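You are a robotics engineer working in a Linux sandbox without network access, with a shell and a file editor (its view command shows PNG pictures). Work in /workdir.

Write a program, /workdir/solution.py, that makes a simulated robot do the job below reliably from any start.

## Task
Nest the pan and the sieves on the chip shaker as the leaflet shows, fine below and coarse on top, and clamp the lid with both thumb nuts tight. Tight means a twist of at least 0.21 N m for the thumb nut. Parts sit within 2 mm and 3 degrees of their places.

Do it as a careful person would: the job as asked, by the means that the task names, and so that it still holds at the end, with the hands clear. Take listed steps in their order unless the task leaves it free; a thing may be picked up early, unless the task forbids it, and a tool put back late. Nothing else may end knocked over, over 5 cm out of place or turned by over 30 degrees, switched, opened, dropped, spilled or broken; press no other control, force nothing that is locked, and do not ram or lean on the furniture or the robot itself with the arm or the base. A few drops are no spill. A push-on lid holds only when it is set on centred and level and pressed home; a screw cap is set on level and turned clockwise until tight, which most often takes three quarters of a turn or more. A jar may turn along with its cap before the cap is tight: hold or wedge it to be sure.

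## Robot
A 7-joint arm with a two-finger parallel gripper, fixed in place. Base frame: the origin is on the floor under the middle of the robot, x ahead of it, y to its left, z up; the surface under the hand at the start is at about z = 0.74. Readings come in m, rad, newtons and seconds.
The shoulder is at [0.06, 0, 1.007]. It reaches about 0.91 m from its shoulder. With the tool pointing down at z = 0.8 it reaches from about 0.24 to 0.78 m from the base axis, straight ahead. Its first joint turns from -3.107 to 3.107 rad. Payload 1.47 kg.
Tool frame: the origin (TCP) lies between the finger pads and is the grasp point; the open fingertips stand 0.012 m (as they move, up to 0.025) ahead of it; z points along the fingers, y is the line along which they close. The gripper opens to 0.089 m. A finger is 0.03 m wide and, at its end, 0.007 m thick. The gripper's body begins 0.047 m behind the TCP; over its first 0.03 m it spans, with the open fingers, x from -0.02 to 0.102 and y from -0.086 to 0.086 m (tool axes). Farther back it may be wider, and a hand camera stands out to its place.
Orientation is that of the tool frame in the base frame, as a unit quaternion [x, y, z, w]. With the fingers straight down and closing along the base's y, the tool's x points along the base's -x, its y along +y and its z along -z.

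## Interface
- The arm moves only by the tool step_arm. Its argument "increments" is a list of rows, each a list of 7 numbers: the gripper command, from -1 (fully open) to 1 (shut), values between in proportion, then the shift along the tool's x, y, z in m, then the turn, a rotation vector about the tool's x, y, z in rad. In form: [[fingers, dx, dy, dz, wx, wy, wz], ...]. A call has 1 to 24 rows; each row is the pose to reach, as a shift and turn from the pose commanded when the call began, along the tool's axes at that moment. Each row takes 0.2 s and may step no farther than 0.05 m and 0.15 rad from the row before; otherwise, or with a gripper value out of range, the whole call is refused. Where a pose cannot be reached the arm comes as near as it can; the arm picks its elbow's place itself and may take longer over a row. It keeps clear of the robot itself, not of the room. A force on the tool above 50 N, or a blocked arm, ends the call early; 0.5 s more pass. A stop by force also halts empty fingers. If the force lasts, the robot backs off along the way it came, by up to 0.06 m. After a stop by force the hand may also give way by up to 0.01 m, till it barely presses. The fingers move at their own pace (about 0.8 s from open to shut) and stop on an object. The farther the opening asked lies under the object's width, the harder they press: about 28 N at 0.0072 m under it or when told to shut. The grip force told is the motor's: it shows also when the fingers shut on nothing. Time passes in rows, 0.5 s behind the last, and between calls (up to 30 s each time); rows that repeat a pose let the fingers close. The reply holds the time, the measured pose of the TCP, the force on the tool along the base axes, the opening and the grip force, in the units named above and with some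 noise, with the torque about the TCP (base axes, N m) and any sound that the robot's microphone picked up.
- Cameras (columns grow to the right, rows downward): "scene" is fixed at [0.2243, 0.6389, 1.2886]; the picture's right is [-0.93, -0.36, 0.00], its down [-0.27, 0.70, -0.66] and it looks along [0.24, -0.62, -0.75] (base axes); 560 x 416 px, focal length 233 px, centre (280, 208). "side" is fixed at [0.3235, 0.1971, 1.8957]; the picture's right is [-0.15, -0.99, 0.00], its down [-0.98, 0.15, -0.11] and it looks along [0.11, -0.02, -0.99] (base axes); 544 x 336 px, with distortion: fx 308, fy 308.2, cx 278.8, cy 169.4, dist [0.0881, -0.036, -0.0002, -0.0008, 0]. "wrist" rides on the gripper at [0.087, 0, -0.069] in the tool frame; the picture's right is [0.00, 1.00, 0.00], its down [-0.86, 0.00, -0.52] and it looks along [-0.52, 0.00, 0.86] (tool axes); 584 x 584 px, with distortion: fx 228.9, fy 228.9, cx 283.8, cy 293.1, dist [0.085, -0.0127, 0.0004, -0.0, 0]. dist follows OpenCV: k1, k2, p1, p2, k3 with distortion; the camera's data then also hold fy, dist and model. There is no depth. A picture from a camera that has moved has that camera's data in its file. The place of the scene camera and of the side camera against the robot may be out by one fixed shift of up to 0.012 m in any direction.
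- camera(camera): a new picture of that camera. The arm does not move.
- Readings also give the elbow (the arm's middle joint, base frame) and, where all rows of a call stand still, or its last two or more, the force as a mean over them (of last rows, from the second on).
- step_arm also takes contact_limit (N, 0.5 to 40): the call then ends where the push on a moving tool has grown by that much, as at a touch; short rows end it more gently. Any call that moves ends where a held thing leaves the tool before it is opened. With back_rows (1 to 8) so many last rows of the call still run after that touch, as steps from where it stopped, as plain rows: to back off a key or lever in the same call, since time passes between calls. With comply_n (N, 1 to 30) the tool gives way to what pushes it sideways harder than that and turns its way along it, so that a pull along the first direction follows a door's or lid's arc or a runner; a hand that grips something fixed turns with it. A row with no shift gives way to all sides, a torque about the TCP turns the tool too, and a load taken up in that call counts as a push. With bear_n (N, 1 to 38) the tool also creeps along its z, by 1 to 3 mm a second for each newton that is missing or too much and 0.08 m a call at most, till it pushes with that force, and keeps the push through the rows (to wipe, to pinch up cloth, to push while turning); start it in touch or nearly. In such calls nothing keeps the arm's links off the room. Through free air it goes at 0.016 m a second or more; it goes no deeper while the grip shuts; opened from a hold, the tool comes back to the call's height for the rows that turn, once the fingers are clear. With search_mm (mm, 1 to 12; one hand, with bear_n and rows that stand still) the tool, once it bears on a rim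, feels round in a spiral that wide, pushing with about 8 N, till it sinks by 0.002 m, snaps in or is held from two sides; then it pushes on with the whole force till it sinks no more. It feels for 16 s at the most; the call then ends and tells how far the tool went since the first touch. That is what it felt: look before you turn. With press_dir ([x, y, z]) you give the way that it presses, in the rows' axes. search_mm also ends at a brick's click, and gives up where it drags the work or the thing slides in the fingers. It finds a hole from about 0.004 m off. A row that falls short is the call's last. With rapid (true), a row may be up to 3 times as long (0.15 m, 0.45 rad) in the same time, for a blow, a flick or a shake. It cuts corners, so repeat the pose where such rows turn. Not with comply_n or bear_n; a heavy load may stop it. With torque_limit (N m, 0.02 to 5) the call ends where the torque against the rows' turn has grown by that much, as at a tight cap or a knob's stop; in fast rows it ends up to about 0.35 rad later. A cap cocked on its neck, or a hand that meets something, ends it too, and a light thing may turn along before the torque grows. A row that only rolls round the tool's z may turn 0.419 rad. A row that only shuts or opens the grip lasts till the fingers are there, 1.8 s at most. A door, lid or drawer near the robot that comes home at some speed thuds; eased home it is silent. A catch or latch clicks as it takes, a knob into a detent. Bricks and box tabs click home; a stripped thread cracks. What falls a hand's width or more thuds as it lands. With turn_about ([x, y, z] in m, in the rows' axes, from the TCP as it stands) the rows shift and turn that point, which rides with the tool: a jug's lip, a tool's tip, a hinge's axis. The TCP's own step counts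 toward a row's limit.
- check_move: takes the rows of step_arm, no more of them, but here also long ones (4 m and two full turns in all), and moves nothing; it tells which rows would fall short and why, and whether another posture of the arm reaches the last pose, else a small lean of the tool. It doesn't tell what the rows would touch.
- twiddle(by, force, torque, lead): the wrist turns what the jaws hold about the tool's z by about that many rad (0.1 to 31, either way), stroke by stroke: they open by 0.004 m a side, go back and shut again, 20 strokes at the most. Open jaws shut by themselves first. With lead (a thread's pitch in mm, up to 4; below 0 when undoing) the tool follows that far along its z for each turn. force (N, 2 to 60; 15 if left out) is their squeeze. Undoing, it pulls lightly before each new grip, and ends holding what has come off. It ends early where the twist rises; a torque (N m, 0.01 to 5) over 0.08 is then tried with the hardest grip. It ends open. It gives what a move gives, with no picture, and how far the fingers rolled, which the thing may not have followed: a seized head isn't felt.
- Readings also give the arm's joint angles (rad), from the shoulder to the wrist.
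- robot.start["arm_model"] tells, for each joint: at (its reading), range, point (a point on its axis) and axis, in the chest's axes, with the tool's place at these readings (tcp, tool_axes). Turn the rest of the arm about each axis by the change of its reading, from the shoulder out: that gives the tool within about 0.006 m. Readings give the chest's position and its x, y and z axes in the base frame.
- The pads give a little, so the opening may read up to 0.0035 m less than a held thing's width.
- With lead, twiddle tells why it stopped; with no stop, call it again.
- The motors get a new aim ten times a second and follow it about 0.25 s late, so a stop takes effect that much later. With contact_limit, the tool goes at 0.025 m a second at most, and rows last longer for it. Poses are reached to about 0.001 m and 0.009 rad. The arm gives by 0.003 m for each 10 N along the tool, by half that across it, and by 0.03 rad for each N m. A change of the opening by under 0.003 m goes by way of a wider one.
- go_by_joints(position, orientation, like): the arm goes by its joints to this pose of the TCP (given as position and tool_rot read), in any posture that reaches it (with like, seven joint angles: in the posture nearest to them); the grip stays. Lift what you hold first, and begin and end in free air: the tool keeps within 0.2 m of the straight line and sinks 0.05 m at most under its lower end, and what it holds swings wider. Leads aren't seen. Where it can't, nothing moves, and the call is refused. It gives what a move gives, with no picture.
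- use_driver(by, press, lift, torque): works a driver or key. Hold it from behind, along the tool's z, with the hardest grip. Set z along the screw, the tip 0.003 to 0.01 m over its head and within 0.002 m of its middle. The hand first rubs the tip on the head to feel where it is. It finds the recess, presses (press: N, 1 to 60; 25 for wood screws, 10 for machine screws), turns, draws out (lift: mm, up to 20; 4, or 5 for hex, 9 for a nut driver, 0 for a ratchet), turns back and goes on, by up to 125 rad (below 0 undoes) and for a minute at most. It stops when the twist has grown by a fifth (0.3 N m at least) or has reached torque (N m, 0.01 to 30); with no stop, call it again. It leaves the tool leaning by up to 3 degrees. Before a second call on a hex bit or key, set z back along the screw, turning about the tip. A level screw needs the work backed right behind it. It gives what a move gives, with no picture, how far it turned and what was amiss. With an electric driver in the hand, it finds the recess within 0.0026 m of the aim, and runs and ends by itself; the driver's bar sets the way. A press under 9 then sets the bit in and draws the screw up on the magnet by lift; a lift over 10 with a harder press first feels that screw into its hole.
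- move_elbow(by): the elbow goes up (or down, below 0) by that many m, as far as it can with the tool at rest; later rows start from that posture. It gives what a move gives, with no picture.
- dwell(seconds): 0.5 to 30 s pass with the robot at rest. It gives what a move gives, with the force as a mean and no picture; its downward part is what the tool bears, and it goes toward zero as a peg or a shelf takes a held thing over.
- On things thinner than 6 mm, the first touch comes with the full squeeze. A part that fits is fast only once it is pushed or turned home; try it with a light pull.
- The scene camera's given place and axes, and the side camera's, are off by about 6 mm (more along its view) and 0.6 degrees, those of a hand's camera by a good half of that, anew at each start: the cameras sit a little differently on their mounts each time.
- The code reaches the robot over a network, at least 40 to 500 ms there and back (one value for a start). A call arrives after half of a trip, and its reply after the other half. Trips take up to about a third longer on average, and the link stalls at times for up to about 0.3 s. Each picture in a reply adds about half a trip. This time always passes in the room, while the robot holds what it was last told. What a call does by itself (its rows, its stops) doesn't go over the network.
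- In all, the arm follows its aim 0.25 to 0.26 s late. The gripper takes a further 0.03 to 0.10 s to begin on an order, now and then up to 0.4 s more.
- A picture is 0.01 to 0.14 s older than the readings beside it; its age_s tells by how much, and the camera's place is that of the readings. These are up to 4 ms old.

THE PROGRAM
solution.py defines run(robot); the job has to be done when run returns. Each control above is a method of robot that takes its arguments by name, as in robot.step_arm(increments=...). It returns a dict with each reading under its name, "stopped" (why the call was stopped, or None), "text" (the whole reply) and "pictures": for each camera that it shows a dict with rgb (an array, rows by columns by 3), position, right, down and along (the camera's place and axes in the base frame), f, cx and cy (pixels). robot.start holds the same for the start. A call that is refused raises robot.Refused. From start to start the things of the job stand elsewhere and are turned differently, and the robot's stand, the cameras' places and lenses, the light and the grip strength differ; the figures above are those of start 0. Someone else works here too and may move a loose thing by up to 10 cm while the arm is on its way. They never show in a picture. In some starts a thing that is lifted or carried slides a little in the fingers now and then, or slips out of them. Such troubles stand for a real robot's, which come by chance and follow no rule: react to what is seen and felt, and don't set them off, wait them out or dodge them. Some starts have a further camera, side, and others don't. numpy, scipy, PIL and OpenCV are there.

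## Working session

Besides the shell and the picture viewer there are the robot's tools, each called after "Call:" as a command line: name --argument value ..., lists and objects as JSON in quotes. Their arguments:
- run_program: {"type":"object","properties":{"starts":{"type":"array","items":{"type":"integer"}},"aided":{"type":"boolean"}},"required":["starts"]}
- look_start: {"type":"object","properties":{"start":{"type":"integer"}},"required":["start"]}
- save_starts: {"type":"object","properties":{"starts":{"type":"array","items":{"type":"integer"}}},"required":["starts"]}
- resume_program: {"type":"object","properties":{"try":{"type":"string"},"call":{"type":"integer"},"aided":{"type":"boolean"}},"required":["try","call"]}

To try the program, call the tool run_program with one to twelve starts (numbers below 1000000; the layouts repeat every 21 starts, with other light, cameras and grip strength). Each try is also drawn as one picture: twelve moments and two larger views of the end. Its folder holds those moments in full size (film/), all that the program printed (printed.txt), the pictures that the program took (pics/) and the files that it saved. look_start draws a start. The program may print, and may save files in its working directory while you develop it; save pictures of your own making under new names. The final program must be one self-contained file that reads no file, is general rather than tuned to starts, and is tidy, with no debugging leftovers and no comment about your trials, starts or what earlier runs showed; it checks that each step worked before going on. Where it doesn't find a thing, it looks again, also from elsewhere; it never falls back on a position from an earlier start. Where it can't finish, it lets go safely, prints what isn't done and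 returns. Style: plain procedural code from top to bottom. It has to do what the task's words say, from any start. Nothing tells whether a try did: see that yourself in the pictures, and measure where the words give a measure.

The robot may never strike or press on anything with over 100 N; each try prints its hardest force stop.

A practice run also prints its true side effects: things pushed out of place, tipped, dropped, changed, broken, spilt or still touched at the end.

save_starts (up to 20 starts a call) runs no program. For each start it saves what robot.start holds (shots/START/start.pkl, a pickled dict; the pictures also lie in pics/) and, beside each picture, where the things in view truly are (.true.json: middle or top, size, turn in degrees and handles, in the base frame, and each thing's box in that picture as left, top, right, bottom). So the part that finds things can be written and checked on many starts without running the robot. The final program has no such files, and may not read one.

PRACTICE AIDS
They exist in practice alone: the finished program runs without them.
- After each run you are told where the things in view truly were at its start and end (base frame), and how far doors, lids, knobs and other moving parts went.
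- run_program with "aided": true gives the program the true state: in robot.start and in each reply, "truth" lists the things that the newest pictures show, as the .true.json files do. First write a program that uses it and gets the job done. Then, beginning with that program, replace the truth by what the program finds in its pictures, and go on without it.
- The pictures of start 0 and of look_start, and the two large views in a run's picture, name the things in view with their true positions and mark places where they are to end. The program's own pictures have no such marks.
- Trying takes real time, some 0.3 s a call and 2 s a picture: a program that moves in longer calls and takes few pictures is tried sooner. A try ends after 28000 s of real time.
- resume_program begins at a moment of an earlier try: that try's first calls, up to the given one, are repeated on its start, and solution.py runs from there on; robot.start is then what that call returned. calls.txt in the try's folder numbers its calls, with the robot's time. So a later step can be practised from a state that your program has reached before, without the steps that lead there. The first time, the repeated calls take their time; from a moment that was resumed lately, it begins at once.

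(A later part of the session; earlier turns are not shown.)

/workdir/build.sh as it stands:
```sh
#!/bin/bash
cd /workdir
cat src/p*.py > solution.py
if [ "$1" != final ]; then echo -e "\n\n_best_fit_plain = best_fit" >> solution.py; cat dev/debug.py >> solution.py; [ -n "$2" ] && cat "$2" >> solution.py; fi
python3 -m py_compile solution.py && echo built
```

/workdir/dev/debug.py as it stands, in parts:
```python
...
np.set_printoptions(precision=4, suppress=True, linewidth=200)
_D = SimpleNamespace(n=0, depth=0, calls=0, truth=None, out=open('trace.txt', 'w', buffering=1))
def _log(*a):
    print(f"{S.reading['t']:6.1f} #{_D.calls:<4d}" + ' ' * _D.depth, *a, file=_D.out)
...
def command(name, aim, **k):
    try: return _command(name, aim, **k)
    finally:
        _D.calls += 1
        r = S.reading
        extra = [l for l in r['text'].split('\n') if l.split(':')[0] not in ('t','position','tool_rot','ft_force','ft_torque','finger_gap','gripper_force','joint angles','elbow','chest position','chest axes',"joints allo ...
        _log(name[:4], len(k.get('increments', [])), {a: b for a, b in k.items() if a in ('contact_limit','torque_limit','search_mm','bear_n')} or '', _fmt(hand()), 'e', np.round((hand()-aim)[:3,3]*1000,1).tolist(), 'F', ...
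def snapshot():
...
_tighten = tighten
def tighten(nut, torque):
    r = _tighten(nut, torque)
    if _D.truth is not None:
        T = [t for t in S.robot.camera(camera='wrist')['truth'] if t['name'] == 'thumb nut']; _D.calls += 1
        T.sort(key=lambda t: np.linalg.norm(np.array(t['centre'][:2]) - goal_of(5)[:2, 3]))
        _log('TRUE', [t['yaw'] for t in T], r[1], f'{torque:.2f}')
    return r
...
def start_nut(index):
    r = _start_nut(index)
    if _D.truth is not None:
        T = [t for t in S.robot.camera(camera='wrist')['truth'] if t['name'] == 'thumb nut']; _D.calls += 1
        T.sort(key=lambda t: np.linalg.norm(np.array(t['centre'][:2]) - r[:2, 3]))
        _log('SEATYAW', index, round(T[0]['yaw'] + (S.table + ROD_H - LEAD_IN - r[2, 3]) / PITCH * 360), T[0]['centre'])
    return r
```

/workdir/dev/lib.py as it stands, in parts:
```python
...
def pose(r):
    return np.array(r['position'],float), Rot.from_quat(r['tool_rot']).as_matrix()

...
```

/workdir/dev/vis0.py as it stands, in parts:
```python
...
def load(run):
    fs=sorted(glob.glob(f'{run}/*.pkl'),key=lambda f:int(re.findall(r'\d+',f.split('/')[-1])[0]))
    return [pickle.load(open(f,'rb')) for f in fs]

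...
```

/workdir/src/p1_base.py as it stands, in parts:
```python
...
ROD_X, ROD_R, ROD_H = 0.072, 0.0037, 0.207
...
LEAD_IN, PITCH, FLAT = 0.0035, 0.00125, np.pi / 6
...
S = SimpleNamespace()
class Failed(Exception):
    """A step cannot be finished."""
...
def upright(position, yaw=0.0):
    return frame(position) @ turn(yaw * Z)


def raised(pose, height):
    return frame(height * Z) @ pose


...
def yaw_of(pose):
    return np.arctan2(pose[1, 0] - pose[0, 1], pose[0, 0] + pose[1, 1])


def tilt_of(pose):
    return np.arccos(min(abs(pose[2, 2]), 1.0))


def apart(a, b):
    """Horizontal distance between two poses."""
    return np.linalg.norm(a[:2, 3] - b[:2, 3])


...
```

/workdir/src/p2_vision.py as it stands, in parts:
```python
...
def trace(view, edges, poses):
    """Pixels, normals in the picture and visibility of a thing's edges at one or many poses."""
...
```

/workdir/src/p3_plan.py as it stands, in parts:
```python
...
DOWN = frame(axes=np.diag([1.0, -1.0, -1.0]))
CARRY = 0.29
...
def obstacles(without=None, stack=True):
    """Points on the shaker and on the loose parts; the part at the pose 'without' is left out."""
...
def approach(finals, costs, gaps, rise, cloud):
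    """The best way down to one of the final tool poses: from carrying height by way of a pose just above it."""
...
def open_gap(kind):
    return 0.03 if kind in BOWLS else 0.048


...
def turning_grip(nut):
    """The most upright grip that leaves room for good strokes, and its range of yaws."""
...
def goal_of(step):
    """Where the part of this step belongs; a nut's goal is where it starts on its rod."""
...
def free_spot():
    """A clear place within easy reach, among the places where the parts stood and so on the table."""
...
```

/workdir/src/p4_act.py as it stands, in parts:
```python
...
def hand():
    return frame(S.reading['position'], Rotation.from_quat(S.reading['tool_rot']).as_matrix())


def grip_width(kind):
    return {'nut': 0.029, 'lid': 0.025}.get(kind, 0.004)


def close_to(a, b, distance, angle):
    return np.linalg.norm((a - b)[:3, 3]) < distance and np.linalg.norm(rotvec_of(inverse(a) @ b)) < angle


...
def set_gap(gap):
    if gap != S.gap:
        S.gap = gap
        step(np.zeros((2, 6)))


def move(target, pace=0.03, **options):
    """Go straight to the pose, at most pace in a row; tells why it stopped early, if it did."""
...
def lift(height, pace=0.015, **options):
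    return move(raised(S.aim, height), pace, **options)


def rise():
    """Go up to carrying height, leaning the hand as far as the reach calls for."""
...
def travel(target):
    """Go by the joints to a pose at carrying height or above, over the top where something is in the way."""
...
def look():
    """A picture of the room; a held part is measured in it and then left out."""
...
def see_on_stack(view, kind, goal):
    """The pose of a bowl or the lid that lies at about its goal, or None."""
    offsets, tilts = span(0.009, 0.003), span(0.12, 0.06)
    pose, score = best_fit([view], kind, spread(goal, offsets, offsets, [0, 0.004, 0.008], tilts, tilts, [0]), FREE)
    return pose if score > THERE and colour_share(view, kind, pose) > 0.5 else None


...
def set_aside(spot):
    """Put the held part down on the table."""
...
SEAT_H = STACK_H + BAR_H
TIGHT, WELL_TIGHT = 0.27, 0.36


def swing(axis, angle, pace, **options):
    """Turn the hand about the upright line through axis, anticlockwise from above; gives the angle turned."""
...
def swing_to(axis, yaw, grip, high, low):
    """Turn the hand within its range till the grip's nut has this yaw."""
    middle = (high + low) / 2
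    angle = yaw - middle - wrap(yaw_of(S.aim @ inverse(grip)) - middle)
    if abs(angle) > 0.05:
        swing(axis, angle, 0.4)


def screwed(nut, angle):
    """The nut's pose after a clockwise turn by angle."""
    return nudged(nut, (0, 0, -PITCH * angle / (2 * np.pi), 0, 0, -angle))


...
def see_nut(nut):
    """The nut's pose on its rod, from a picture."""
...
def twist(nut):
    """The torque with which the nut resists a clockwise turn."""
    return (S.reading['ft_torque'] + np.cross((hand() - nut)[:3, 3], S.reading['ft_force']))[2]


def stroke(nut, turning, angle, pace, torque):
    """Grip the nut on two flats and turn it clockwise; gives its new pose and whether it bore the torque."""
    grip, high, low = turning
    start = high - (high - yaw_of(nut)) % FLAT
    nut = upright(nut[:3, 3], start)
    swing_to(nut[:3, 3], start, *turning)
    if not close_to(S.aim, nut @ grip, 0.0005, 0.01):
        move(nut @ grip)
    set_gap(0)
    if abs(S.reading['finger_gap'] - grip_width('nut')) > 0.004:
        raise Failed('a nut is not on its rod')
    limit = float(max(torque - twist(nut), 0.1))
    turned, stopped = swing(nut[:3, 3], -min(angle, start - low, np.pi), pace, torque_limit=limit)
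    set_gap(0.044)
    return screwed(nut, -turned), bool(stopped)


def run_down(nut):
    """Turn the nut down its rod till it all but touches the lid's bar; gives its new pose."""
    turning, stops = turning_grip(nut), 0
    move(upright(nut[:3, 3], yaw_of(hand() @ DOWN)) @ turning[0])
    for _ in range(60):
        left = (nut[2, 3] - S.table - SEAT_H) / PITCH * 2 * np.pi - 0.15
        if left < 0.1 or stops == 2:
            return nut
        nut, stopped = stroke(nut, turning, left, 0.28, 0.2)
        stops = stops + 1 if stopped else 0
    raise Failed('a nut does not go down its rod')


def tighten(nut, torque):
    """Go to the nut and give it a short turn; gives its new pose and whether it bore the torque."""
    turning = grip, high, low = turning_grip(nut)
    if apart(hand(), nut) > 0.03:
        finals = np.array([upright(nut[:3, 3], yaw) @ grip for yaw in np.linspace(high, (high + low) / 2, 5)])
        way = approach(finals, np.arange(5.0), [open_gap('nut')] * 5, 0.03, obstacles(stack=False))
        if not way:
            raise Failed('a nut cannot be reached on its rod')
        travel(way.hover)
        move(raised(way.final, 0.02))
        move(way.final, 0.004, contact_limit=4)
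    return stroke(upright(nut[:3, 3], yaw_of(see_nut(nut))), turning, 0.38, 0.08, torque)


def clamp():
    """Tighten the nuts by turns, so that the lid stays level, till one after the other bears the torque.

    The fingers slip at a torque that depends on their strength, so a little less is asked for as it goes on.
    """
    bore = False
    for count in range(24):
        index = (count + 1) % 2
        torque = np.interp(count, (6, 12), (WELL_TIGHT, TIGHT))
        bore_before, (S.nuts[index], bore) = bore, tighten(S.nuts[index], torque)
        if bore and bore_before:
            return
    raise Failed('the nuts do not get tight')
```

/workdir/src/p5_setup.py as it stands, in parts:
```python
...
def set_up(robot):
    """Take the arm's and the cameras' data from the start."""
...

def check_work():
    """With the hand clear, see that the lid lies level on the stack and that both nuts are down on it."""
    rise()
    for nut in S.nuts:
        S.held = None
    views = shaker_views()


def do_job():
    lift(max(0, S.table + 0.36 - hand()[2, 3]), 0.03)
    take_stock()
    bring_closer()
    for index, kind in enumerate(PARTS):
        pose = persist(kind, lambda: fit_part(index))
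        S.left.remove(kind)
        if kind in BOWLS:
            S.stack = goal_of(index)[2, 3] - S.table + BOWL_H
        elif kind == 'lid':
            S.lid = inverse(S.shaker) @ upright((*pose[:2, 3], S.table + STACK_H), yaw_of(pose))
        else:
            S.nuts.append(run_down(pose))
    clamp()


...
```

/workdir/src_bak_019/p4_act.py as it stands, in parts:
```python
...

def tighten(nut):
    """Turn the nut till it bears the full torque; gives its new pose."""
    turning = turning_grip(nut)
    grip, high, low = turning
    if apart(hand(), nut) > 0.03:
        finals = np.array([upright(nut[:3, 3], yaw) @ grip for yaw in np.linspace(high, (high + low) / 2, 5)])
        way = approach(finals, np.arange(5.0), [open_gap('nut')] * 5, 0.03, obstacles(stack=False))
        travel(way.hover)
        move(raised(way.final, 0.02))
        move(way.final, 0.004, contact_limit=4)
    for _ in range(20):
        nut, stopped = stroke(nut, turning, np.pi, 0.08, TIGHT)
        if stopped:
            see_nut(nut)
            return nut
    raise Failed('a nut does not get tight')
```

```bash
cd /workdir; cat > t25.py <<'E'
import re,sys,glob
for r in sorted(sum((glob.glob(a) for a in sys.argv[1:]),[])):
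    L=open(r+'/trace.txt').read().split('\n')
    seat={}; out=''; pos=None
    for i,l in enumerate(L):
        m=re.search(r'SEATYAW (\d) (-?\d+)',l)
        if m: seat[int(m[1])-5]=int(m[2])
        m=re.search(r'TRUE \[(.*)\] (\w+) (\S+)',l)
        if m:
            y=list(map(float,m[1].split(',')))
            tw=[x for x in L[i-6:i] if 'torque_limit' in x][-1]
            M=re.search(r"M \[.*, (\S+)\] g (\S+)",tw)
            out+=' ('+','.join(f'{(seat[k]-y[k]+180)%360-180:.0f}' for k in range(len(y)))+')'+('S' if m[2]=='True' else '')+f'{float(M[1]):.2f}'
    print(r[5:],out, '| lost',sum('! fit_part' in l for l in L), 'left' if any('left the tool' in l for l in L) else '')
E
python3 t25.py 'runs/020*'; grep -n "> clamp" runs/020_start12/trace.txt; awk '/> clamp/{f=1} f' runs/020_start12/trace.txt | tail -42 | sed -E "s/ +/ /g; s/mean force: \[[^]]*\]//; s/0\.([0-9]{4})/.\1/g" | cut -c1-220
```

```text
020_start0  (-7,13)0.11 (14,13)0.12 (14,25)S-0.17 (20,25)S-0.17 | lost 0 
020_start10  (-8,13)0.08 (14,13)0.08 (14,26)S-0.27 (22,26)S-0.12 | lost 1 
020_start12  (-8,14)0.09 (12,14)0.10 (12,35)0.20 (16,35)S-0.17 (16,36)S0.06 | lost 0 
020_start15  (-6,13)0.07 (16,13)0.16 (16,26)S-0.15 (26,26)S-0.17 | lost 0 
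020_start3  (-10,13)0.11 (12,13)0.07 (12,29)S-0.14 (29,29)S0.00 | lost 0 
020_start6  (-8,14)0.07 (13,14)0.05 (13,35)0.14 (27,35)S-0.07 (27,41)S-0.18 | lost 3 left
520: 493.4 #275  > clamp []
 524.9 #298 step 2 <.4809 -.2354 .9608 y64.0 t0.2 v> e [-0.2, 0.1, -0.1] F [0.4, 0.7, 0.8] M [0.02, 0.0, -0.02] g .0439 
 526.4 #299 step 2 <.4811 -.2355 .9610 y64.1 t0.0 v> e [-0.0, 0.0, 0.1] F [-0.9, 0.6, 1.0] M [-0.09, -0.14, 0.0] g .0293 
 529.5 #300 step 6 {'torque_limit': .3599864514604398} <.4812 -.2355 .9609 y42.7 t0.1 v> e [0.1, 0.0, -0.0] F [-0.4, 0.3, 0.5] M [-0.19, -0.1, 0.2] g .0293 
 530.9 #301 step 2 <.4812 -.2355 .9609 y42.1 t0.1 v> e [0.1, 0.0, -0.0] F [-0.5, -0.4, 0.5] M [-0.03, -0.03, 0.05] g .0441 
 530.9 #301 < stroke = [<.4811 -.2355 .9347 y42.3 t0.0>, False]
 530.9 #301 < tighten = [<.4811 -.2355 .9347 y42.3 t0.0>, False]
 530.9 #302 TRUE [32.0, 120.0] False 0.36
 530.9 #302 > tighten [<.6231 -.2116 .9347 y48.0 t0.0>, .3600]
 530.9 #302 < turning_grip = [<.0000 .0000 .0262 y0.0 t0.0 v>, 1.5408, -2.2592]
 532.9 #303 step 4 <.4813 -.2359 1.0300 y42.2 t0.1 v> e [0.2, -0.4, 1.2] F [0.2, -0.3, 0.3] M [0.01, 0.01, 0.01] g .0441 
 534.5 #304 go_b 0 <.6234 -.2121 1.0280 y88.4 t0.2 v> e [0.3, -0.5, -0.8] F [-0.6, 1.3, -0.5] M [0.0, 0.0, 0.0] g .0441 
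 535.8 #305 step 3 <.6228 -.2112 .9804 y88.3 t0.2 v> e [-0.3, 0.4, -0.5] F [-0.7, -0.3, 0.2] M [0.01, 0.03, -0.02] g .0441 
 537.8 #306 step 7 {'contact_limit': 4} <.6228 -.2117 .9611 y88.3 t0.2 v> e [-0.3, -0.1, 0.2] F [0.1, 0.3, 0.0] M [0.02, 0.03, 0.0] g .0441 
 537.8 #307 look 49 
 537.8 #307 < best_fit = [<.6231 -.2116 .9357 y50.6 t0.0>, .8051]
 537.8 #307 < see_nut = <.6231 -.2116 .9357 y50.6 t0.0>
 537.8 #307 > stroke [<.6231 -.2116 .9347 y50.6 t0.0>, [<.0000 .0000 .0262 y0.0 t0.0 v>, 1.5408, -2.2592], .3800, .0800, .3600]
 539.3 #308 step 2 <.6228 -.2118 .9614 y80.7 t0.2 v> e [-0.3, -0.2, 0.5] F [-0.4, -0.2, 0.6] M [0.0, 0.01, -0.02] g .0441 
 540.8 #309 step 2 <.6230 -.2119 .9615 y80.7 t0.1 v> e [-0.1, -0.3, 0.6] F [1.3, -0.9, 0.2] M [-0.03, -0.11, 0.03] g .0291 
 542.1 #310 step 6 {'torque_limit': .3295506955759137} <.6231 -.2115 .9615 y73.0 t0.2 v> e [-0.0, 0.1, 0.6] F [-0.1, -0.1, 0.5] M [-0.01, -0.11, -0.17] g .0288 stopped in row 3: the torque grew by the amount as 
 543.4 #311 step 2 <.6232 -.2114 .9614 y73.3 t0.0 v> e [0.1, 0.1, 0.1] F [-0.9, -0.4, -0.3] M [-0.01, 0.0, -0.01] g 0.044 
 543.4 #311 < stroke = [<.6231 -.2116 .9347 y73.0 t0.0>, True]
 543.4 #311 < tighten = [<.6231 -.2116 .9347 y73.0 t0.0>, True]
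 543.4 #312 TRUE [28.0, 120.0] True 0.36
 543.4 #312 > tighten [<.4811 -.2355 .9347 y42.3 t0.0>, .3600]
 543.4 #312 < turning_grip = [<.0000 .0000 .0262 y0.0 t0.0 v>, 1.3904, -2.4096]
 545.3 #313 step 4 <.6237 -.2113 1.0290 y73.3 t0.1 v> e [0.6, 0.2, 0.2] F [-0.2, -0.4, -0.5] M [0.03, 0.0, -0.01] g 0.044 
 547.6 #314 go_b 0 <.4812 -.2353 1.0288 y79.6 t0.2 v> e [0.1, 0.2, 0.0] F [-0.7, 0.4, 0.0] M [-0.02, 0.03, 0.02] g 0.044 
 548.9 #315 step 3 <.4818 -.2344 .9803 y79.6 t0.2 v> e [0.7, 1.1, -0.5] F [-0.3, 0.4, -0.2] M [0.01, 0.04, 0.01] g 0.044 
 551.1 #316 step 7 {'contact_limit': 4} <.4819 -.2354 .9608 y79.6 t0.2 v> e [0.8, 0.1, -0.0] F [1.3, 0.7, 1.1] M [0.08, 0.03, -0.02] g 0.044 
 551.1 #317 look 50 
 551.1 #317 < best_fit = [<.4811 -.2355 .9354 y45.2 t0.0>, .8229]
 551.1 #317 < see_nut = <.4811 -.2355 .9354 y45.2 t0.0>
 551.1 #317 > stroke [<.4811 -.2355 .9347 y45.2 t0.0>, [<.0000 .0000 .0262 y0.0 t0.0 v>, 1.3904, -2.4096], .3800, .0800, .3600]
 552.6 #318 step 2 <.4820 -.2355 .9611 y75.0 t0.2 v> e [0.9, 0.0, 0.3] F [0.1, -0.9, 1.0] M [-0.01, -0.03, 0.02] g 0.044 
 554.1 #319 step 2 <.4813 -.2351 .9608 y75.0 t0.2 v> e [0.2, 0.4, -0.0] F [0.3, -0.2, -0.3] M [-0.03, 0.08, 0.0] g .0286 
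 555.2 #320 step 6 {'torque_limit': .3601645161798534} <.4812 -.2355 .9607 y72.8 t0.3 v> e [0.1, 0.0, -0.1] F [0.3, -0.2, -0.2] M [-0.12, -0.14, 0.06] g .0289 stopped in row 3: the torque grew by the amount as 
 556.9 #321 step 2 <.4811 -.2355 .9607 y72.8 t0.3 v> e [-0.1, -0.0, -0.1] F [0.3, 0.3, -0.1] M [-0.02, -0.01, 0.02] g 0.044 
 556.9 #321 < stroke = [<.4811 -.2355 .9347 y72.8 t0.0>, True]
 556.9 #321 < tighten = [<.4811 -.2355 .9347 y72.8 t0.0>, True]
 556.9 #322 TRUE [28.0, 119.0] True 0.36
 558.6 #323 step 4 <.4810 -.2349 1.0287 y72.8 t0.1 v> e [-0.2, 0.6, -0.1] F [-0.8, 0.4, -0.9] M [0.0, 0.01, 0.03] g 0.044 
```

```bash
cd /workdir; grep -n "SEATYAW\|> clamp" runs/020_start12/trace.txt; sed -n 273,280p runs/020_start12/calls.txt | cut -c1-150; cat > dev/ex12.py <<'E'

def nut_truth():
    r = S.robot.camera(camera='wrist')
    out = {}
    for t in r['truth']:
        if t['name'] == 'thumb nut':
            out[int(np.argmin([np.linalg.norm(np.array(t['centre'][:2]) - goal_of(k)[:2, 3]) for k in (5, 6)]))] = t['yaw']
    return out
SEAT = {0: SEAT0, 1: SEAT1}; POS = {}; LAST = {}
def upd():
    for i, y in nut_truth().items():
        POS[i] = (SEAT[i] - y + 180) % 360 - 180; LAST[i] = y
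    return f'({POS[0]:.0f},{POS[1]:.0f})'
def goto_nut(i):
    nut = goal_of(5 + i); nut[2, 3] = S.table + SEAT_H
    turning = turning_grip(nut); grip, high, low = turning
    if apart(hand(), nut) > 0.03:
        way = approach((upright(nut[:3, 3], high) @ grip)[None], np.zeros(1), [open_gap('nut')], 0.03, obstacles(stack=False))
        travel(way.hover); move(raised(way.final, 0.02)); move(way.final, 0.004, contact_limit=4)
    return nut, turning
def drive(i, deg, pace, limit=None, **k):
    nut, turning = goto_nut(i); grip, high, low = turning
    upd()
    start = high - (high - np.radians(LAST[i] - 15)) % FLAT
    nut = upright(nut[:3, 3], start)
    swing_to(nut[:3, 3], start, *turning); move(nut @ grip); set_gap(0)
    t0 = twist(nut)
    if limit: k['torque_limit'] = limit
    turned, stopped = swing(nut[:3, 3], -np.radians(deg), pace, **k)
    t1 = twist(nut); g = S.reading['finger_gap']
    set_gap(0.044)
    print(f"nut {i} {deg} p{pace} L{limit}: t0 {t0:.2f} hand {-np.degrees(turned):.0f} {'STOP' if stopped else ''} t1 {t1:.2f} g{g*1e4-290:.0f}", upd())
def run(robot):
    d = _pickle.load(open('/workdir/runs/020_start12/v046.pkl', 'rb'))
    for k, v in d['S'].items(): setattr(S, k, v)
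    S.robot, S.reading, S.gap, S.held = robot, robot.start, 0.044, None
    S.aim = hand()
    PLAN()
def PLAN():
    drive(1, 20, 0.03); drive(0, 20, 0.03, 0.15)
    drive(1, 20, 0.02, 0.15); drive(1, 12, 0.02, 0.2); drive(0, 20, 0.02, 0.2); drive(0, 12, 0.02, 0.24); drive(1, 12, 0.02, 0.24); drive(1, 12, 0.02, 0.28); drive(0, 12, 0.02, 0.28)
    drive(0, 12, 0.08); drive(0, 12, 0.08); drive(1, 12, 0.08); drive(1, 12, 0.08)
    drive(1, 22, 0.2); drive(0, 22, 0.2); drive(0, 22, 0.4); drive(1, 22, 0.4)
    drive(1, 12, 0.02, 0.22); drive(1, 12, 0.02, 0.26); drive(1, 12, 0.02, 0.3); drive(1, 12, 0.04, 0.3); drive(1, 12, 0.04, 0.35)
E
```

```text
310: 231.5 #141   SEATYAW 5 44 [0.623, -0.212, 0.951]
438: 377.0 #220   SEATYAW 6 155 [0.481, -0.236, 0.951]
520: 493.4 #275  > clamp []
273 487.6 s step_arm
274 491.4 s step_arm
275 493.4 s step_arm
276 493.7 s camera
277 496.2 s step_arm
278 497.3 s step_arm
279 498.8 s step_arm
280 501.1 s step_arm
```

```bash
cd /workdir; sed -i 's/SEAT0/44/; s/SEAT1/155/' dev/ex12.py; ./build.sh dbg dev/ex12.py
```

```text
built
```

Call:
resume_program --try "020_start12" --call 275 --aided true

```text
start 12: the program ran to its end; ended at 717 s after 183 calls; force stops 1, the hardest at 50 N; side effects: none; picture: runs/021_start12/film.png
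truly, at the start (base frame, m): chip shaker middle [0.552, -0.224, 0.844], turned -170.0 degrees; catch pan middle [0.804, -0.38, 0.761], turned -112.0 degrees; fine sieve middle [0.678, 0.267, 0.761], turned -38.0 degrees; medium sieve middle [0.5, -0.41, 0.761], turned -15.0 degrees; coarse sieve middle [0.732, 0.063, 0.761], turned -17.0 degrees; clamp lid middle [0.484, 0.049, 0.755], turned -23.0 degrees; thumb nut middle [0.701, -0.305, 0.748], turned -42.0 degrees; thumb nut middle [0.576, -0.51, 0.748], turned 31.0 degrees
truly, at the end (base frame, m): chip shaker middle [0.552, -0.224, 0.844], turned -170.0 degrees; catch pan middle [0.553, -0.224, 0.807], turned 19.0 degrees; fine sieve middle [0.553, -0.224, 0.841], turned -73.0 degrees; medium sieve middle [0.553, -0.224, 0.875], turned -5.0 degrees; coarse sieve middle [0.553, -0.223, 0.909], turned -53.0 degrees; clamp lid middle [0.553, -0.223, 0.946], turned -171.0 degrees; thumb nut middle [0.623, -0.212, 0.943], turned -80.0 degrees; thumb nut middle [0.481, -0.236, 0.948], turned 98.0 degrees
nut 1 20 p0.03 LNone: t0 -0.04 hand 20  t1 0.06 g-2 (-9,-125)
nut 0 20 p0.03 L0.15: t0 -0.03 hand 20  t1 0.04 g0 (11,-125)
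nut 1 20 p0.02 L0.15: t0 -0.02 hand 20  t1 0.04 g-1 (12,-105)
nut 1 12 p0.02 L0.2: t0 -0.02 hand 12  t1 0.02 g-3 (12,-93)
nut 0 20 p0.02 L0.2: t0 0.04 hand 20  t1 0.02 g-3 (32,-93)
nut 0 12 p0.02 L0.24: t0 -0.01 hand 12  t1 0.03 g-4 (43,-93)
nut 1 12 p0.02 L0.24: t0 -0.01 hand 12  t1 0.04 g-3 (43,-81)
nut 1 12 p0.02 L0.28: t0 -0.01 hand 12  t1 0.07 g-2 (43,-69)
nut 0 12 p0.02 L0.28: t0 -0.02 hand 12  t1 -0.01 g-2 (56,-69)
nut 0 12 p0.08 LNone: t0 0.01 hand 12  t1 0.02 g-4 (68,-69)
nut 0 12 p0.08 LNone: t0 -0.02 hand 12  t1 0.03 g-3 (80,-69)
nut 1 12 p0.08 LNone: t0 -0.05 hand 12  t1 0.04 g-5 (80,-57)
nut 1 12 p0.08 LNone: t0 -0.00 hand 12  t1 0.07 g-1 (80,-46)
nut 1 22 p0.2 LNone: t0 0.01 hand 22  t1 0.08 g-2 (80,-24)
nut 0 22 p0.2 LNone: t0 -0.03 hand 22  t1 -0.04 g-3 (102,-24)
nut 0 22 p0.4 LNone: t0 -0.05 hand 22  t1 -0.02 g1 (124,-24)
nut 1 22 p0.4 LNone: t0 0.03 hand 22  t1 0.12 g-2 (124,-2)
nut 1 12 p0.02 L0.22: t0 -0.03 hand 12  t1 0.07 g-3 (124,10)
nut 1 12 p0.02 L0.26: t0 0.03 hand 12  t1 0.13 g-1 (124,21)
nut 1 12 p0.02 L0.3: t0 0.01 hand 12  t1 0.08 g-3 (124,33)
nut 1 12 p0.04 L0.3: t0 0.03 hand 12  t1 0.11 g-1 (124,45)
nut 1 12 p0.04 L0.35: t0 0.01 hand 12  t1 0.08 g-1 (124,57)
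```

```bash
cd /workdir; python3 - <<'E'
s=open('dev/debug.py').read()
s=s.replace("        _log('SEATYAW', index, round(T[0]['yaw'] + (S.table + ROD_H - LEAD_IN - r[2, 3]) / PITCH * 360), T[0]['centre'])",
"        _D.seat[index - 5] = round(T[0]['yaw'] + (S.table + ROD_H - LEAD_IN - r[2, 3]) / PITCH * 360); _log('SEATYAW', index, _D.seat[index - 5], T[0]['centre'])")
s=s.replace("_D = SimpleNamespace(n=0,","_D = SimpleNamespace(seat={}, n=0,")
open('dev/debug.py','w').write(s)
s=open('dev/ex12.py').read()
s=s.replace("SEAT = {0: 44, 1: 155}","SEAT = _D.seat")
a=s.index('def run(robot)'); b=s.index('def PLAN')
s=s[:a]+s[b:].replace('def PLAN():','def clamp():\n    print("grip", S.reading["gripper_force"])')
s=s.replace("t0 = twist(nut)","t0 = twist(nut); gf = S.reading['gripper_force']").replace("g{g*1e4-290:.0f}","g{g*1e4-290:.0f} f{gf:.0f}")
open('dev/ex12.py','w').write(s)
E
./build.sh dbg dev/ex12.py
```

```text
built
```

Call:
run_program --starts '[12,0]' --aided true

```text
start 12: the program ran to its end; ended at 785 s after 478 calls; force stops 0; side effects: none; picture: runs/022_start12/film.png
truly, at the start (base frame, m): chip shaker middle [0.552, -0.224, 0.844], turned -170.0 degrees; catch pan middle [0.804, -0.38, 0.761], turned -112.0 degrees; fine sieve middle [0.678, 0.267, 0.761], turned -38.0 degrees; medium sieve middle [0.5, -0.41, 0.761], turned -15.0 degrees; coarse sieve middle [0.732, 0.063, 0.761], turned -17.0 degrees; clamp lid middle [0.484, 0.049, 0.755], turned -23.0 degrees; thumb nut middle [0.701, -0.305, 0.748], turned -42.0 degrees; thumb nut middle [0.576, -0.51, 0.748], turned 31.0 degrees
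truly, at the end (base frame, m): chip shaker middle [0.552, -0.224, 0.844], turned -170.0 degrees; catch pan middle [0.553, -0.224, 0.807], turned 18.0 degrees; fine sieve middle [0.552, -0.224, 0.841], turned -74.0 degrees; medium sieve middle [0.552, -0.223, 0.875], turned -5.0 degrees; coarse sieve middle [0.551, -0.223, 0.909], turned -52.0 degrees; clamp lid middle [0.551, -0.223, 0.945], turned -171.0 degrees; thumb nut middle [0.623, -0.212, 0.944], turned 101.0 degrees; thumb nut middle [0.481, -0.236, 0.944], turned 100.0 degrees
grip 0.1
nut 1 20 p0.03 LNone: t0 -0.01 hand 20  t1 0.17 g-1 f28 (-8,11)
nut 0 20 p0.03 L0.15: t0 0.01 hand 7 STOP t1 -0.06 g2 f28 (-1,11)
nut 1 20 p0.02 L0.15: t0 0.01 hand 1 STOP t1 -0.01 g-3 f28 (-1,12)
nut 1 12 p0.02 L0.2: t0 -0.03 hand 4 STOP t1 -0.06 g0 f28 (-1,16)
nut 0 20 p0.02 L0.2: t0 -0.03 hand 8 STOP t1 -0.02 g-3 f28 (7,16)
nut 0 12 p0.02 L0.24: t0 0.00 hand 11 STOP t1 -0.09 g-2 f28 (17,16)
nut 1 12 p0.02 L0.24: t0 -0.05 hand 1 STOP t1 -0.16 g-3 f28 (17,16)
nut 1 12 p0.02 L0.28: t0 -0.02 hand 2 STOP t1 -0.10 g0 f28 (17,18)
nut 0 12 p0.02 L0.28: t0 0.01 hand 6 STOP t1 0.00 g0 f29 (22,18)
nut 0 12 p0.08 LNone: t0 -0.01 hand 12  t1 0.31 g0 f28 (30,18)
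nut 0 12 p0.08 LNone: t0 0.00 hand 12  t1 0.19 g8 f27 (31,18)
nut 1 12 p0.08 LNone: t0 0.01 hand 12  t1 0.36 g3 f28 (31,25)
nut 1 12 p0.08 LNone: t0 0.07 hand 12  t1 0.30 g1 f28 (31,33)
nut 1 22 p0.2 LNone: t0 -0.02 hand 22  t1 0.05 g12 f28 (31,39)
nut 0 22 p0.2 LNone: t0 0.12 hand 22  t1 0.01 g2 f28 (33,39)
nut 0 22 p0.4 LNone: t0 0.00 hand 22  t1 0.09 g6 f28 (33,39)
nut 1 22 p0.4 LNone: t0 0.08 hand 22  t1 0.16 g10 f28 (33,45)
nut 1 12 p0.02 L0.22: t0 -0.04 hand 1 STOP t1 -0.15 g-2 f28 (33,45)
nut 1 12 p0.02 L0.26: t0 0.01 hand 1 STOP t1 -0.05 g-1 f28 (33,46)
nut 1 12 p0.02 L0.3: t0 0.02 hand 4 STOP t1 -0.04 g4 f28 (33,49)
nut 1 12 p0.04 L0.3: t0 0.03 hand 1 STOP t1 -0.13 g1 f28 (33,49)
nut 1 12 p0.04 L0.35: t0 0.04 hand 8 STOP t1 -0.04 g1 f28 (33,55)
end t 785.0 views 51 cpu 56

start 0: the program ran to its end; ended at 864 s after 477 calls; force stops 0; side effects: none; picture: runs/022_start0/film.png
truly, at the start (base frame, m): chip shaker middle [0.674, 0.108, 0.844], turned 137.0 degrees; catch pan middle [0.679, -0.118, 0.761], turned -83.0 degrees; fine sieve middle [0.409, 0.519, 0.761], turned 47.0 degrees; medium sieve middle [0.64, -0.309, 0.761], turned -22.0 degrees; coarse sieve middle [0.728, 0.378, 0.761], turned -45.0 degrees; clamp lid middle [0.53, 0.349, 0.755], turned -14.0 degrees; thumb nut middle [0.493, 0.047, 0.748], turned -170.0 degrees; thumb nut middle [0.385, -0.18, 0.748], turned -145.0 degrees
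truly, at the end (base frame, m): chip shaker middle [0.674, 0.108, 0.844], turned 137.0 degrees; catch pan middle [0.675, 0.108, 0.807], turned -142.0 degrees; fine sieve middle [0.674, 0.108, 0.841], turned -26.0 degrees; medium sieve middle [0.674, 0.108, 0.875], turned 11.0 degrees; coarse sieve middle [0.674, 0.109, 0.909], turned -134.0 degrees; clamp lid middle [0.674, 0.11, 0.945], turned -43.0 degrees; thumb nut middle [0.727, 0.059, 0.944], turned -127.0 degrees; thumb nut middle [0.622, 0.157, 0.944], turned -12.0 degrees; leaflet middle [0.928, 0.174, 0.873], turned -90.0 degrees
grip 0.2
nut 1 20 p0.03 LNone: t0 0.01 hand 20  t1 0.10 g-2 f28 (-9,12)
nut 0 20 p0.03 L0.15: t0 -0.01 hand 1 STOP t1 -0.04 g-1 f27 (-9,12)
nut 1 20 p0.02 L0.15: t0 0.07 hand 7 STOP t1 -0.11 g-3 f28 (-9,19)
nut 1 12 p0.02 L0.2: t0 -0.03 hand 1 STOP t1 -0.05 g-1 f28 (-9,20)
nut 0 20 p0.02 L0.2: t0 -0.01 hand 14 STOP t1 -0.01 g-1 f28 (5,20)
nut 0 12 p0.02 L0.24: t0 0.01 hand 10 STOP t1 -0.07 g-2 f28 (15,20)
nut 1 12 p0.02 L0.24: t0 0.03 hand 1 STOP t1 -0.09 g-2 f28 (15,21)
nut 1 12 p0.02 L0.28: t0 0.04 hand 4 STOP t1 -0.05 g-4 f28 (15,24)
nut 0 12 p0.02 L0.28: t0 0.11 hand 4 STOP t1 -0.04 g0 f28 (18,24)
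nut 0 12 p0.08 LNone: t0 -0.05 hand 12  t1 0.20 g2 f28 (26,24)
nut 0 12 p0.08 LNone: t0 -0.04 hand 12  t1 0.22 g6 f28 (28,24)
nut 1 12 p0.08 LNone: t0 0.02 hand 12  t1 0.22 g0 f28 (28,31)
nut 1 12 p0.08 LNone: t0 -0.01 hand 12  t1 0.14 g5 f28 (28,31)
nut 1 22 p0.2 LNone: t0 -0.01 hand 22  t1 0.06 g8 f28 (28,31)
nut 0 22 p0.2 LNone: t0 -0.06 hand 22  t1 0.04 g8 f28 (32,31)
nut 0 22 p0.4 LNone: t0 -0.00 hand 22  t1 -0.01 g6 f28 (34,31)
nut 1 22 p0.4 LNone: t0 -0.00 hand 22  t1 -0.00 g7 f28 (34,31)
nut 1 12 p0.02 L0.22: t0 -0.01 hand 1 STOP t1 -0.13 g-3 f28 (34,31)
nut 1 12 p0.02 L0.26: t0 -0.04 hand 1 STOP t1 -0.16 g-1 f28 (34,31)
nut 1 12 p0.02 L0.3: t0 -0.07 hand 2 STOP t1 -0.14 g-2 f28 (34,31)
nut 1 12 p0.04 L0.3: t0 -0.06 hand 3 STOP t1 -0.12 g1 f28 (34,31)
nut 1 12 p0.04 L0.35: t0 -0.01 hand 3 STOP t1 -0.09 g2 f28 (34,31)
end t 863.4 views 51 cpu 57
```

```bash
cd /workdir; python3 - <<'E'
def sub(f, a, b):
    s=open(f).read()
    assert s.count(a)==1, (f,a,s.count(a))
    open(f,'w').write(s.replace(a,b))
def between(f,a,b,new):
    s=open(f).read(); i=s.index(a); j=s.index(b,i) if b else len(s)
    open(f,'w').write(s[:i]+new+s[j:])
p1,p2,p3,p4,p5=[f'src/{x}' for x in ('p1_base.py','p2_vision.py','p3_plan.py','p4_act.py','p5_setup.py')]
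sub(p4,"TIGHT, WELL_TIGHT = 0.27, 0.36\n","TIGHT = 0.30\n")
between(p4,"def stroke(",None,'''def stroke(nut, turning, angle, pace, torque):
    """Grip the nut on two flats and turn it clockwise; gives its new pose and whether it bore the torque."""
    grip, high, low = turning
    start = high - (high - yaw_of(nut)) % FLAT
    nut = upright(nut[:3, 3], start)
    swing_to(nut[:3, 3], start, *turning)
    if not close_to(S.aim, nut @ grip, 0.0005, 0.01):
        move(nut @ grip)
    set_gap(0)
    if abs(S.reading['finger_gap'] - grip_width('nut')) > 0.004:
        raise Failed('a nut is not on its rod')
    limit = float(max(torque - twist(nut), 0.1))
    turned, stopped = swing(nut[:3, 3], -min(angle, start - low, np.pi), pace, torque_limit=limit)
    return screwed(nut, -turned), bool(stopped)


def run_down(nut):
    """Turn the nut down its rod till it all but touches the lid's bar; gives its new pose."""
    turning, stops = turning_grip(nut), 0
    move(upright(nut[:3, 3], yaw_of(hand() @ DOWN)) @ turning[0])
    for _ in range(60):
        left = (nut[2, 3] - S.table - SEAT_H) / PITCH * 2 * np.pi - 0.15
        if left < 0.1 or stops == 2:
            return nut
        nut, stopped = stroke(nut, turning, left, 0.28, 0.2)
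        set_gap(0.044)
        stops = stops + 1 if stopped else 0
    raise Failed('a nut does not go down its rod')


def tighten(nut):
    """Go to the nut and turn it a little; tells whether it bore the torque, and then turns on till the pads slip."""
    turning = grip, high, low = turning_grip(nut)
    if apart(hand(), nut) > 0.03:
        finals = np.array([upright(nut[:3, 3], yaw) @ grip for yaw in np.linspace(high, (high + low) / 2, 5)])
        way = approach(finals, np.arange(5.0), [open_gap('nut')] * 5, 0.03, obstacles(stack=False))
        if not way:
            raise Failed('a nut cannot be reached on its rod')
        travel(way.hover)
        move(raised(way.final, 0.02))
        move(way.final, 0.004, contact_limit=4)
    _, bore = stroke(upright(nut[:3, 3], yaw_of(see_nut(nut))), turning, 0.38, 0.03, TIGHT)
    if bore:
        swing(nut[:3, 3], -FIRM, 0.08)
    set_gap(0.044)
    return bore


def clamp():
    """Tighten the nuts by turns, so that the lid stays level, till each has borne the torque three times running."""
    running = 0
    for nut in S.nuts[::-1] * 15:
        running = running + 1 if tighten(nut) else 0
        if running == 6:
            return
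    raise Failed('the nuts do not get tight')
''')
sub(p4,"TIGHT = 0.30\n","TIGHT = 0.30\nFIRM = 0.2\n")
between(p5,"def check_work(","def do_job",'''def check_work():
    """With the hand clear, see that the lid lies level on the stack and that both nuts are down on it."""
    view = look()
    lid = see_on_stack(view, 'lid', S.shaker @ S.lid)
    if lid is None or apart(lid, S.shaker) > 0.003 or tilt_of(lid) > 0.05:
        raise Failed('the lid does not sit right')


def give_up():
    """Put down what the hand holds: on a free spot or, if that cannot be, on whatever is below."""
    for put_down in (lambda: set_aside(free_spot()), lambda: lift(-CARRY - 0.1, 0.005, contact_limit=3)):
        try:
            if S.held:
                put_down()
        except (Failed, Lost, S.robot.Refused):
            continue
    S.held = None
    set_gap(max(S.gap, 0.048))


''')
between(p5,"    clamp()\n",None,'''    clamp()
    rise()
    check_work()


def run(robot):
    set_up(robot)
    try:
        do_job()
        print('Done: the stack is nested and both nuts are tight.')
    except (Failed, robot.Refused) as reason:
        print(f'Stopped: {reason}. Not done:', ', '.join([*(f'fitting the {kind}' for kind in S.left), 'clamping the lid']))
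        give_up()
        rise()
''')
s=open('dev/debug.py').read()
s=s.replace("def tighten(nut, torque):\n    r = _tighten(nut, torque)","def tighten(nut):\n    r = _tighten(nut)").replace("r[1], f'{torque:.2f}')","r, _D.grip)")
s=s.replace("        r = S.reading\n        extra","        r = S.reading\n        if r['gripper_force'] > 5: _D.grip = r['gripper_force']\n        extra")
open('dev/debug.py','w').write(s)
s=open('t25.py').read()
s=s.replace("""            tw=[x for x in L[i-6:i] if 'torque_limit' in x][-1]
""","""            tw=[x for x in L[i-6:i] if ' step ' in x][-2]; grip=m[3]
""").replace("print(r[5:],out,","print(r[5:],'F',grip,out,").replace("seat={};","seat={}; grip=0;")
open('t25.py','w').write(s)
E
cat > dev/ex13.py <<'E'

_clamp = clamp
def clamp():
    global FIRM
    _clamp()
    FIRM = 0.72
    for nut in S.nuts[::-1] * 2: tighten(nut)
E
./build.sh dbg dev/ex13.py
```

```text
built
```

Call:
run_program --starts '[21,22,23,24,25,26,31,37]' --aided true

```text
start 21: the program ran to its end; ended at 746 s after 414 calls; force stops 0; side effects: none; picture: runs/023_start21/film.png
truly, at the start (base frame, m): chip shaker middle [0.674, 0.108, 0.844], turned 137.0 degrees; catch pan middle [0.679, -0.118, 0.761], turned -83.0 degrees; fine sieve middle [0.409, 0.519, 0.761], turned 47.0 degrees; medium sieve middle [0.64, -0.309, 0.761], turned -22.0 degrees; coarse sieve middle [0.728, 0.378, 0.761], turned -45.0 degrees; clamp lid middle [0.53, 0.349, 0.755], turned -14.0 degrees; thumb nut middle [0.493, 0.047, 0.748], turned -170.0 degrees; thumb nut middle [0.385, -0.18, 0.748], turned -145.0 degrees
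truly, at the end (base frame, m): chip shaker middle [0.674, 0.108, 0.844], turned 137.0 degrees; catch pan middle [0.674, 0.108, 0.807], turned -128.0 degrees; fine sieve middle [0.674, 0.108, 0.841], turned -27.0 degrees; medium sieve middle [0.674, 0.108, 0.875], turned 10.0 degrees; coarse sieve middle [0.675, 0.108, 0.909], turned 18.0 degrees; clamp lid middle [0.674, 0.109, 0.945], turned -43.0 degrees; thumb nut middle [0.727, 0.059, 0.944], turned -95.0 degrees; thumb nut middle [0.621, 0.157, 0.944], turned -18.0 degrees; leaflet middle [0.928, 0.174, 0.873], turned -90.0 degrees
Done: the stack is nested and both nuts are tight.
end t 745.1 views 59 cpu 41

start 22: the program ran to its end; ended at 823 s after 416 calls; force stops 0; side effects: none; picture: runs/023_start22/film.png
truly, at the start (base frame, m): chip shaker middle [0.483, 0.293, 0.844], turned 46.0 degrees; catch pan middle [0.737, 0.316, 0.761], turned -90.0 degrees; fine sieve middle [0.221, 0.618, 0.761], turned -2.0 degrees; medium sieve middle [0.828, 0.092, 0.761], turned -136.0 degrees; coarse sieve middle [0.518, 0.541, 0.761], turned -141.0 degrees; clamp lid middle [0.261, 0.422, 0.755], turned 33.0 degrees; thumb nut middle [0.671, 0.187, 0.748], turned 145.0 degrees; thumb nut middle [0.657, 0.387, 0.748], turned 67.0 degrees
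truly, at the end (base frame, m): chip shaker middle [0.483, 0.293, 0.844], turned 46.0 degrees; catch pan middle [0.484, 0.294, 0.807], turned 17.0 degrees; fine sieve middle [0.484, 0.293, 0.841], turned -31.0 degrees; medium sieve middle [0.485, 0.293, 0.875], turned -44.0 degrees; coarse sieve middle [0.485, 0.293, 0.909], turned 176.0 degrees; clamp lid middle [0.484, 0.293, 0.945], turned -134.0 degrees; thumb nut middle [0.433, 0.242, 0.944], turned -140.0 degrees; thumb nut middle [0.534, 0.345, 0.944], turned 85.0 degrees
Done: the stack is nested and both nuts are tight.
end t 821.8 views 65 cpu 47

start 23: the program ran to its end; ended at 831 s after 419 calls; force stops 0; side effects: none; picture: runs/023_start23/film.png
truly, at the start (base frame, m): chip shaker middle [0.47, -0.367, 0.844], turned 175.0 degrees; catch pan middle [0.649, -0.476, 0.761], turned 88.0 degrees; fine sieve middle [0.603, 0.085, 0.761], turned -95.0 degrees; medium sieve middle [0.503, -0.677, 0.761], turned -3.0 degrees; coarse sieve middle [0.763, -0.075, 0.761], turned -119.0 degrees; clamp lid middle [0.343, -0.129, 0.755], turned 69.0 degrees; thumb nut middle [0.616, -0.311, 0.748], turned -163.0 degrees; thumb nut middle [0.424, -0.537, 0.748], turned -74.0 degrees
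truly, at the end (base frame, m): chip shaker middle [0.47, -0.367, 0.844], turned 175.0 degrees; catch pan middle [0.47, -0.367, 0.807], turned 40.0 degrees; fine sieve middle [0.47, -0.367, 0.841], turned -129.0 degrees; medium sieve middle [0.47, -0.367, 0.875], turned -68.0 degrees; coarse sieve middle [0.47, -0.367, 0.909], turned -170.0 degrees; clamp lid middle [0.469, -0.367, 0.945], turned -5.0 degrees; thumb nut middle [0.541, -0.373, 0.944], turned 170.0 degrees; thumb nut middle [0.398, -0.361, 0.944], turned -23.0 degrees; leaflet middle [0.83, -0.416, 0.873], turned -94.0 degrees
Done: the stack is nested and both nuts are tight.
end t 830.3 views 65 cpu 45

start 24: the program ran to its end; ended at 956 s after 500 calls; force stops 0; side effects: none; picture: runs/023_start24/film.png
truly, at the start (base frame, m): chip shaker middle [0.678, -0.291, 0.844], turned 101.0 degrees; catch pan middle [0.397, -0.44, 0.761], turned 130.0 degrees; fine sieve middle [0.635, 0.22, 0.761], turned -12.0 degrees; medium sieve middle [0.643, -0.588, 0.761], turned -147.0 degrees; coarse sieve middle [0.63, -0.011, 0.761], turned 159.0 degrees; clamp lid middle [0.354, -0.014, 0.755], turned -160.0 degrees; thumb nut middle [0.407, -0.218, 0.748], turned 36.0 degrees; thumb nut middle [0.454, -0.136, 0.748], turned 168.0 degrees
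truly, at the end (base frame, m): chip shaker middle [0.678, -0.291, 0.844], turned 101.0 degrees; catch pan middle [0.678, -0.291, 0.807], turned 113.0 degrees; fine sieve middle [0.679, -0.292, 0.841], turned -89.0 degrees; medium sieve middle [0.679, -0.291, 0.875], turned -59.0 degrees; coarse sieve middle [0.68, -0.291, 0.909], turned -160.0 degrees; clamp lid middle [0.68, -0.292, 0.945], turned -78.0 degrees; thumb nut middle [0.693, -0.362, 0.944], turned 17.0 degrees; thumb nut middle [0.664, -0.221, 0.944], turned -136.0 degrees; leaflet middle [0.89, -0.311, 0.873], turned -92.0 degrees
Stopped: the lid does not sit right. Not done: clamping the lid
end t 955.7 views 68 cpu 57

start 25: the program ran to its end; ended at 738 s after 432 calls; force stops 0; side effects: none; picture: runs/023_start25/film.png
truly, at the start (base frame, m): chip shaker middle [0.244, -0.366, 0.844], turned 152.0 degrees; catch pan middle [0.615, -0.51, 0.761], turned -178.0 degrees; fine sieve middle [0.739, -0.158, 0.761], turned 132.0 degrees; medium sieve middle [0.265, -0.677, 0.761], turned 36.0 degrees; coarse sieve middle [0.509, -0.373, 0.761], turned -36.0 degrees; clamp lid middle [0.474, -0.149, 0.755], turned 65.0 degrees; thumb nut middle [0.401, -0.6, 0.748], turned -139.0 degrees; thumb nut middle [0.317, -0.559, 0.748], turned 129.0 degrees
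truly, at the end (base frame, m): chip shaker middle [0.244, -0.366, 0.844], turned 152.0 degrees; catch pan middle [0.243, -0.367, 0.807], turned -77.0 degrees; fine sieve middle [0.244, -0.366, 0.841], turned 90.0 degrees; medium sieve middle [0.243, -0.366, 0.875], turned -25.0 degrees; coarse sieve middle [0.243, -0.365, 0.909], turned -63.0 degrees; clamp lid middle [0.243, -0.365, 0.945], turned -28.0 degrees; thumb nut middle [0.18, -0.332, 0.944], turned -82.0 degrees; thumb nut middle [0.307, -0.4, 0.944], turned -166.0 degrees
Stopped: the lid does not sit right. Not done: clamping the lid
end t 737.6 views 66 cpu 47

start 26: the program ran to its end; ended at 876 s after 445 calls; force stops 0; side effects: none; picture: runs/023_start26/film.png
truly, at the start (base frame, m): chip shaker middle [0.509, -0.169, 0.844], turned -166.0 degrees; catch pan middle [0.746, -0.393, 0.761], turned 178.0 degrees; fine sieve middle [0.584, 0.0, 0.761], turned -2.0 degrees; medium sieve middle [0.69, -0.59, 0.761], turned -137.0 degrees; coarse sieve middle [0.751, -0.003, 0.761], turned -158.0 degrees; clamp lid middle [0.384, 0.049, 0.755], turned 93.0 degrees; thumb nut middle [0.37, -0.309, 0.748], turned -35.0 degrees; thumb nut middle [0.32, -0.405, 0.748], turned -169.0 degrees
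truly, at the end (base frame, m): chip shaker middle [0.509, -0.169, 0.844], turned -166.0 degrees; catch pan middle [0.51, -0.169, 0.807], turned -64.0 degrees; fine sieve middle [0.509, -0.168, 0.841], turned -1.0 degrees; medium sieve middle [0.509, -0.168, 0.875], turned -167.0 degrees; coarse sieve middle [0.51, -0.168, 0.909], turned 171.0 degrees; clamp lid middle [0.509, -0.169, 0.945], turned 14.0 degrees; thumb nut middle [0.579, -0.151, 0.944], turned 78.0 degrees; thumb nut middle [0.439, -0.186, 0.944], turned -58.0 degrees; leaflet middle [0.961, -0.159, 0.873], turned -89.0 degrees
Done: the stack is nested and both nuts are tight.
end t 875.3 views 69 cpu 72

start 31: the program ran to its end; ended at 1204 s after 673 calls; force stops 0; side effects: none; picture: runs/023_start31/film.png
truly, at the start (base frame, m): chip shaker middle [0.678, -0.11, 0.844], turned -13.0 degrees; catch pan middle [0.711, -0.284, 0.761], turned 63.0 degrees; fine sieve middle [0.7, 0.247, 0.761], turned -70.0 degrees; medium sieve middle [0.662, -0.5, 0.761], turned -75.0 degrees; coarse sieve middle [0.7, 0.101, 0.761], turned 5.0 degrees; clamp lid middle [0.484, 0.269, 0.755], turned 119.0 degrees; thumb nut middle [0.519, -0.32, 0.748], turned 40.0 degrees; thumb nut middle [0.42, -0.241, 0.748], turned 120.0 degrees
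truly, at the end (base frame, m): chip shaker middle [0.678, -0.11, 0.844], turned -13.0 degrees; catch pan middle [0.679, -0.111, 0.807], turned 5.0 degrees; fine sieve middle [0.678, -0.11, 0.841], turned -127.0 degrees; medium sieve middle [0.678, -0.11, 0.875], turned 19.0 degrees; coarse sieve middle [0.679, -0.11, 0.909], turned -24.0 degrees; clamp lid middle [0.679, -0.109, 0.945], turned 167.0 degrees; thumb nut middle [0.749, -0.126, 0.944], turned 64.0 degrees; thumb nut middle [0.608, -0.094, 0.944], turned 177.0 degrees; leaflet middle [0.944, -0.087, 0.873], turned -94.0 degrees
Stopped: the lid does not sit right. Not done: clamping the lid
end t 1204.3 views 79 cpu 48

start 37: the program ran to its end; ended at 787 s after 442 calls; force stops 0; side effects: none; picture: runs/023_start37/film.png
truly, at the start (base frame, m): chip shaker middle [0.692, 0.001, 0.844], turned -46.0 degrees; catch pan middle [0.437, 0.007, 0.761], turned 154.0 degrees; fine sieve middle [0.698, 0.354, 0.761], turned 60.0 degrees; medium sieve middle [0.46, -0.289, 0.761], turned 81.0 degrees; coarse sieve middle [0.624, 0.202, 0.761], turned -17.0 degrees; clamp lid middle [0.458, 0.327, 0.755], turned 99.0 degrees; thumb nut middle [0.495, -0.131, 0.748], turned 109.0 degrees; thumb nut middle [0.646, -0.255, 0.748], turned -18.0 degrees
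truly, at the end (base frame, m): chip shaker middle [0.692, 0.001, 0.844], turned -46.0 degrees; catch pan middle [0.692, 0.001, 0.807], turned 92.0 degrees; fine sieve middle [0.692, 0.001, 0.841], turned 59.0 degrees; medium sieve middle [0.692, 0.001, 0.875], turned 111.0 degrees; coarse sieve middle [0.692, 0.002, 0.909], turned -47.0 degrees; clamp lid middle [0.692, 0.001, 0.945], turned 133.0 degrees; thumb nut middle [0.642, 0.053, 0.944], turned -150.0 degrees; thumb nut middle [0.742, -0.05, 0.944], turned 46.0 degrees; leaflet middle [0.954, -0.026, 0.873], turned -89.0 degrees
Done: the stack is nested and both nuts are tight.
end t 786.8 views 59 cpu 40
```

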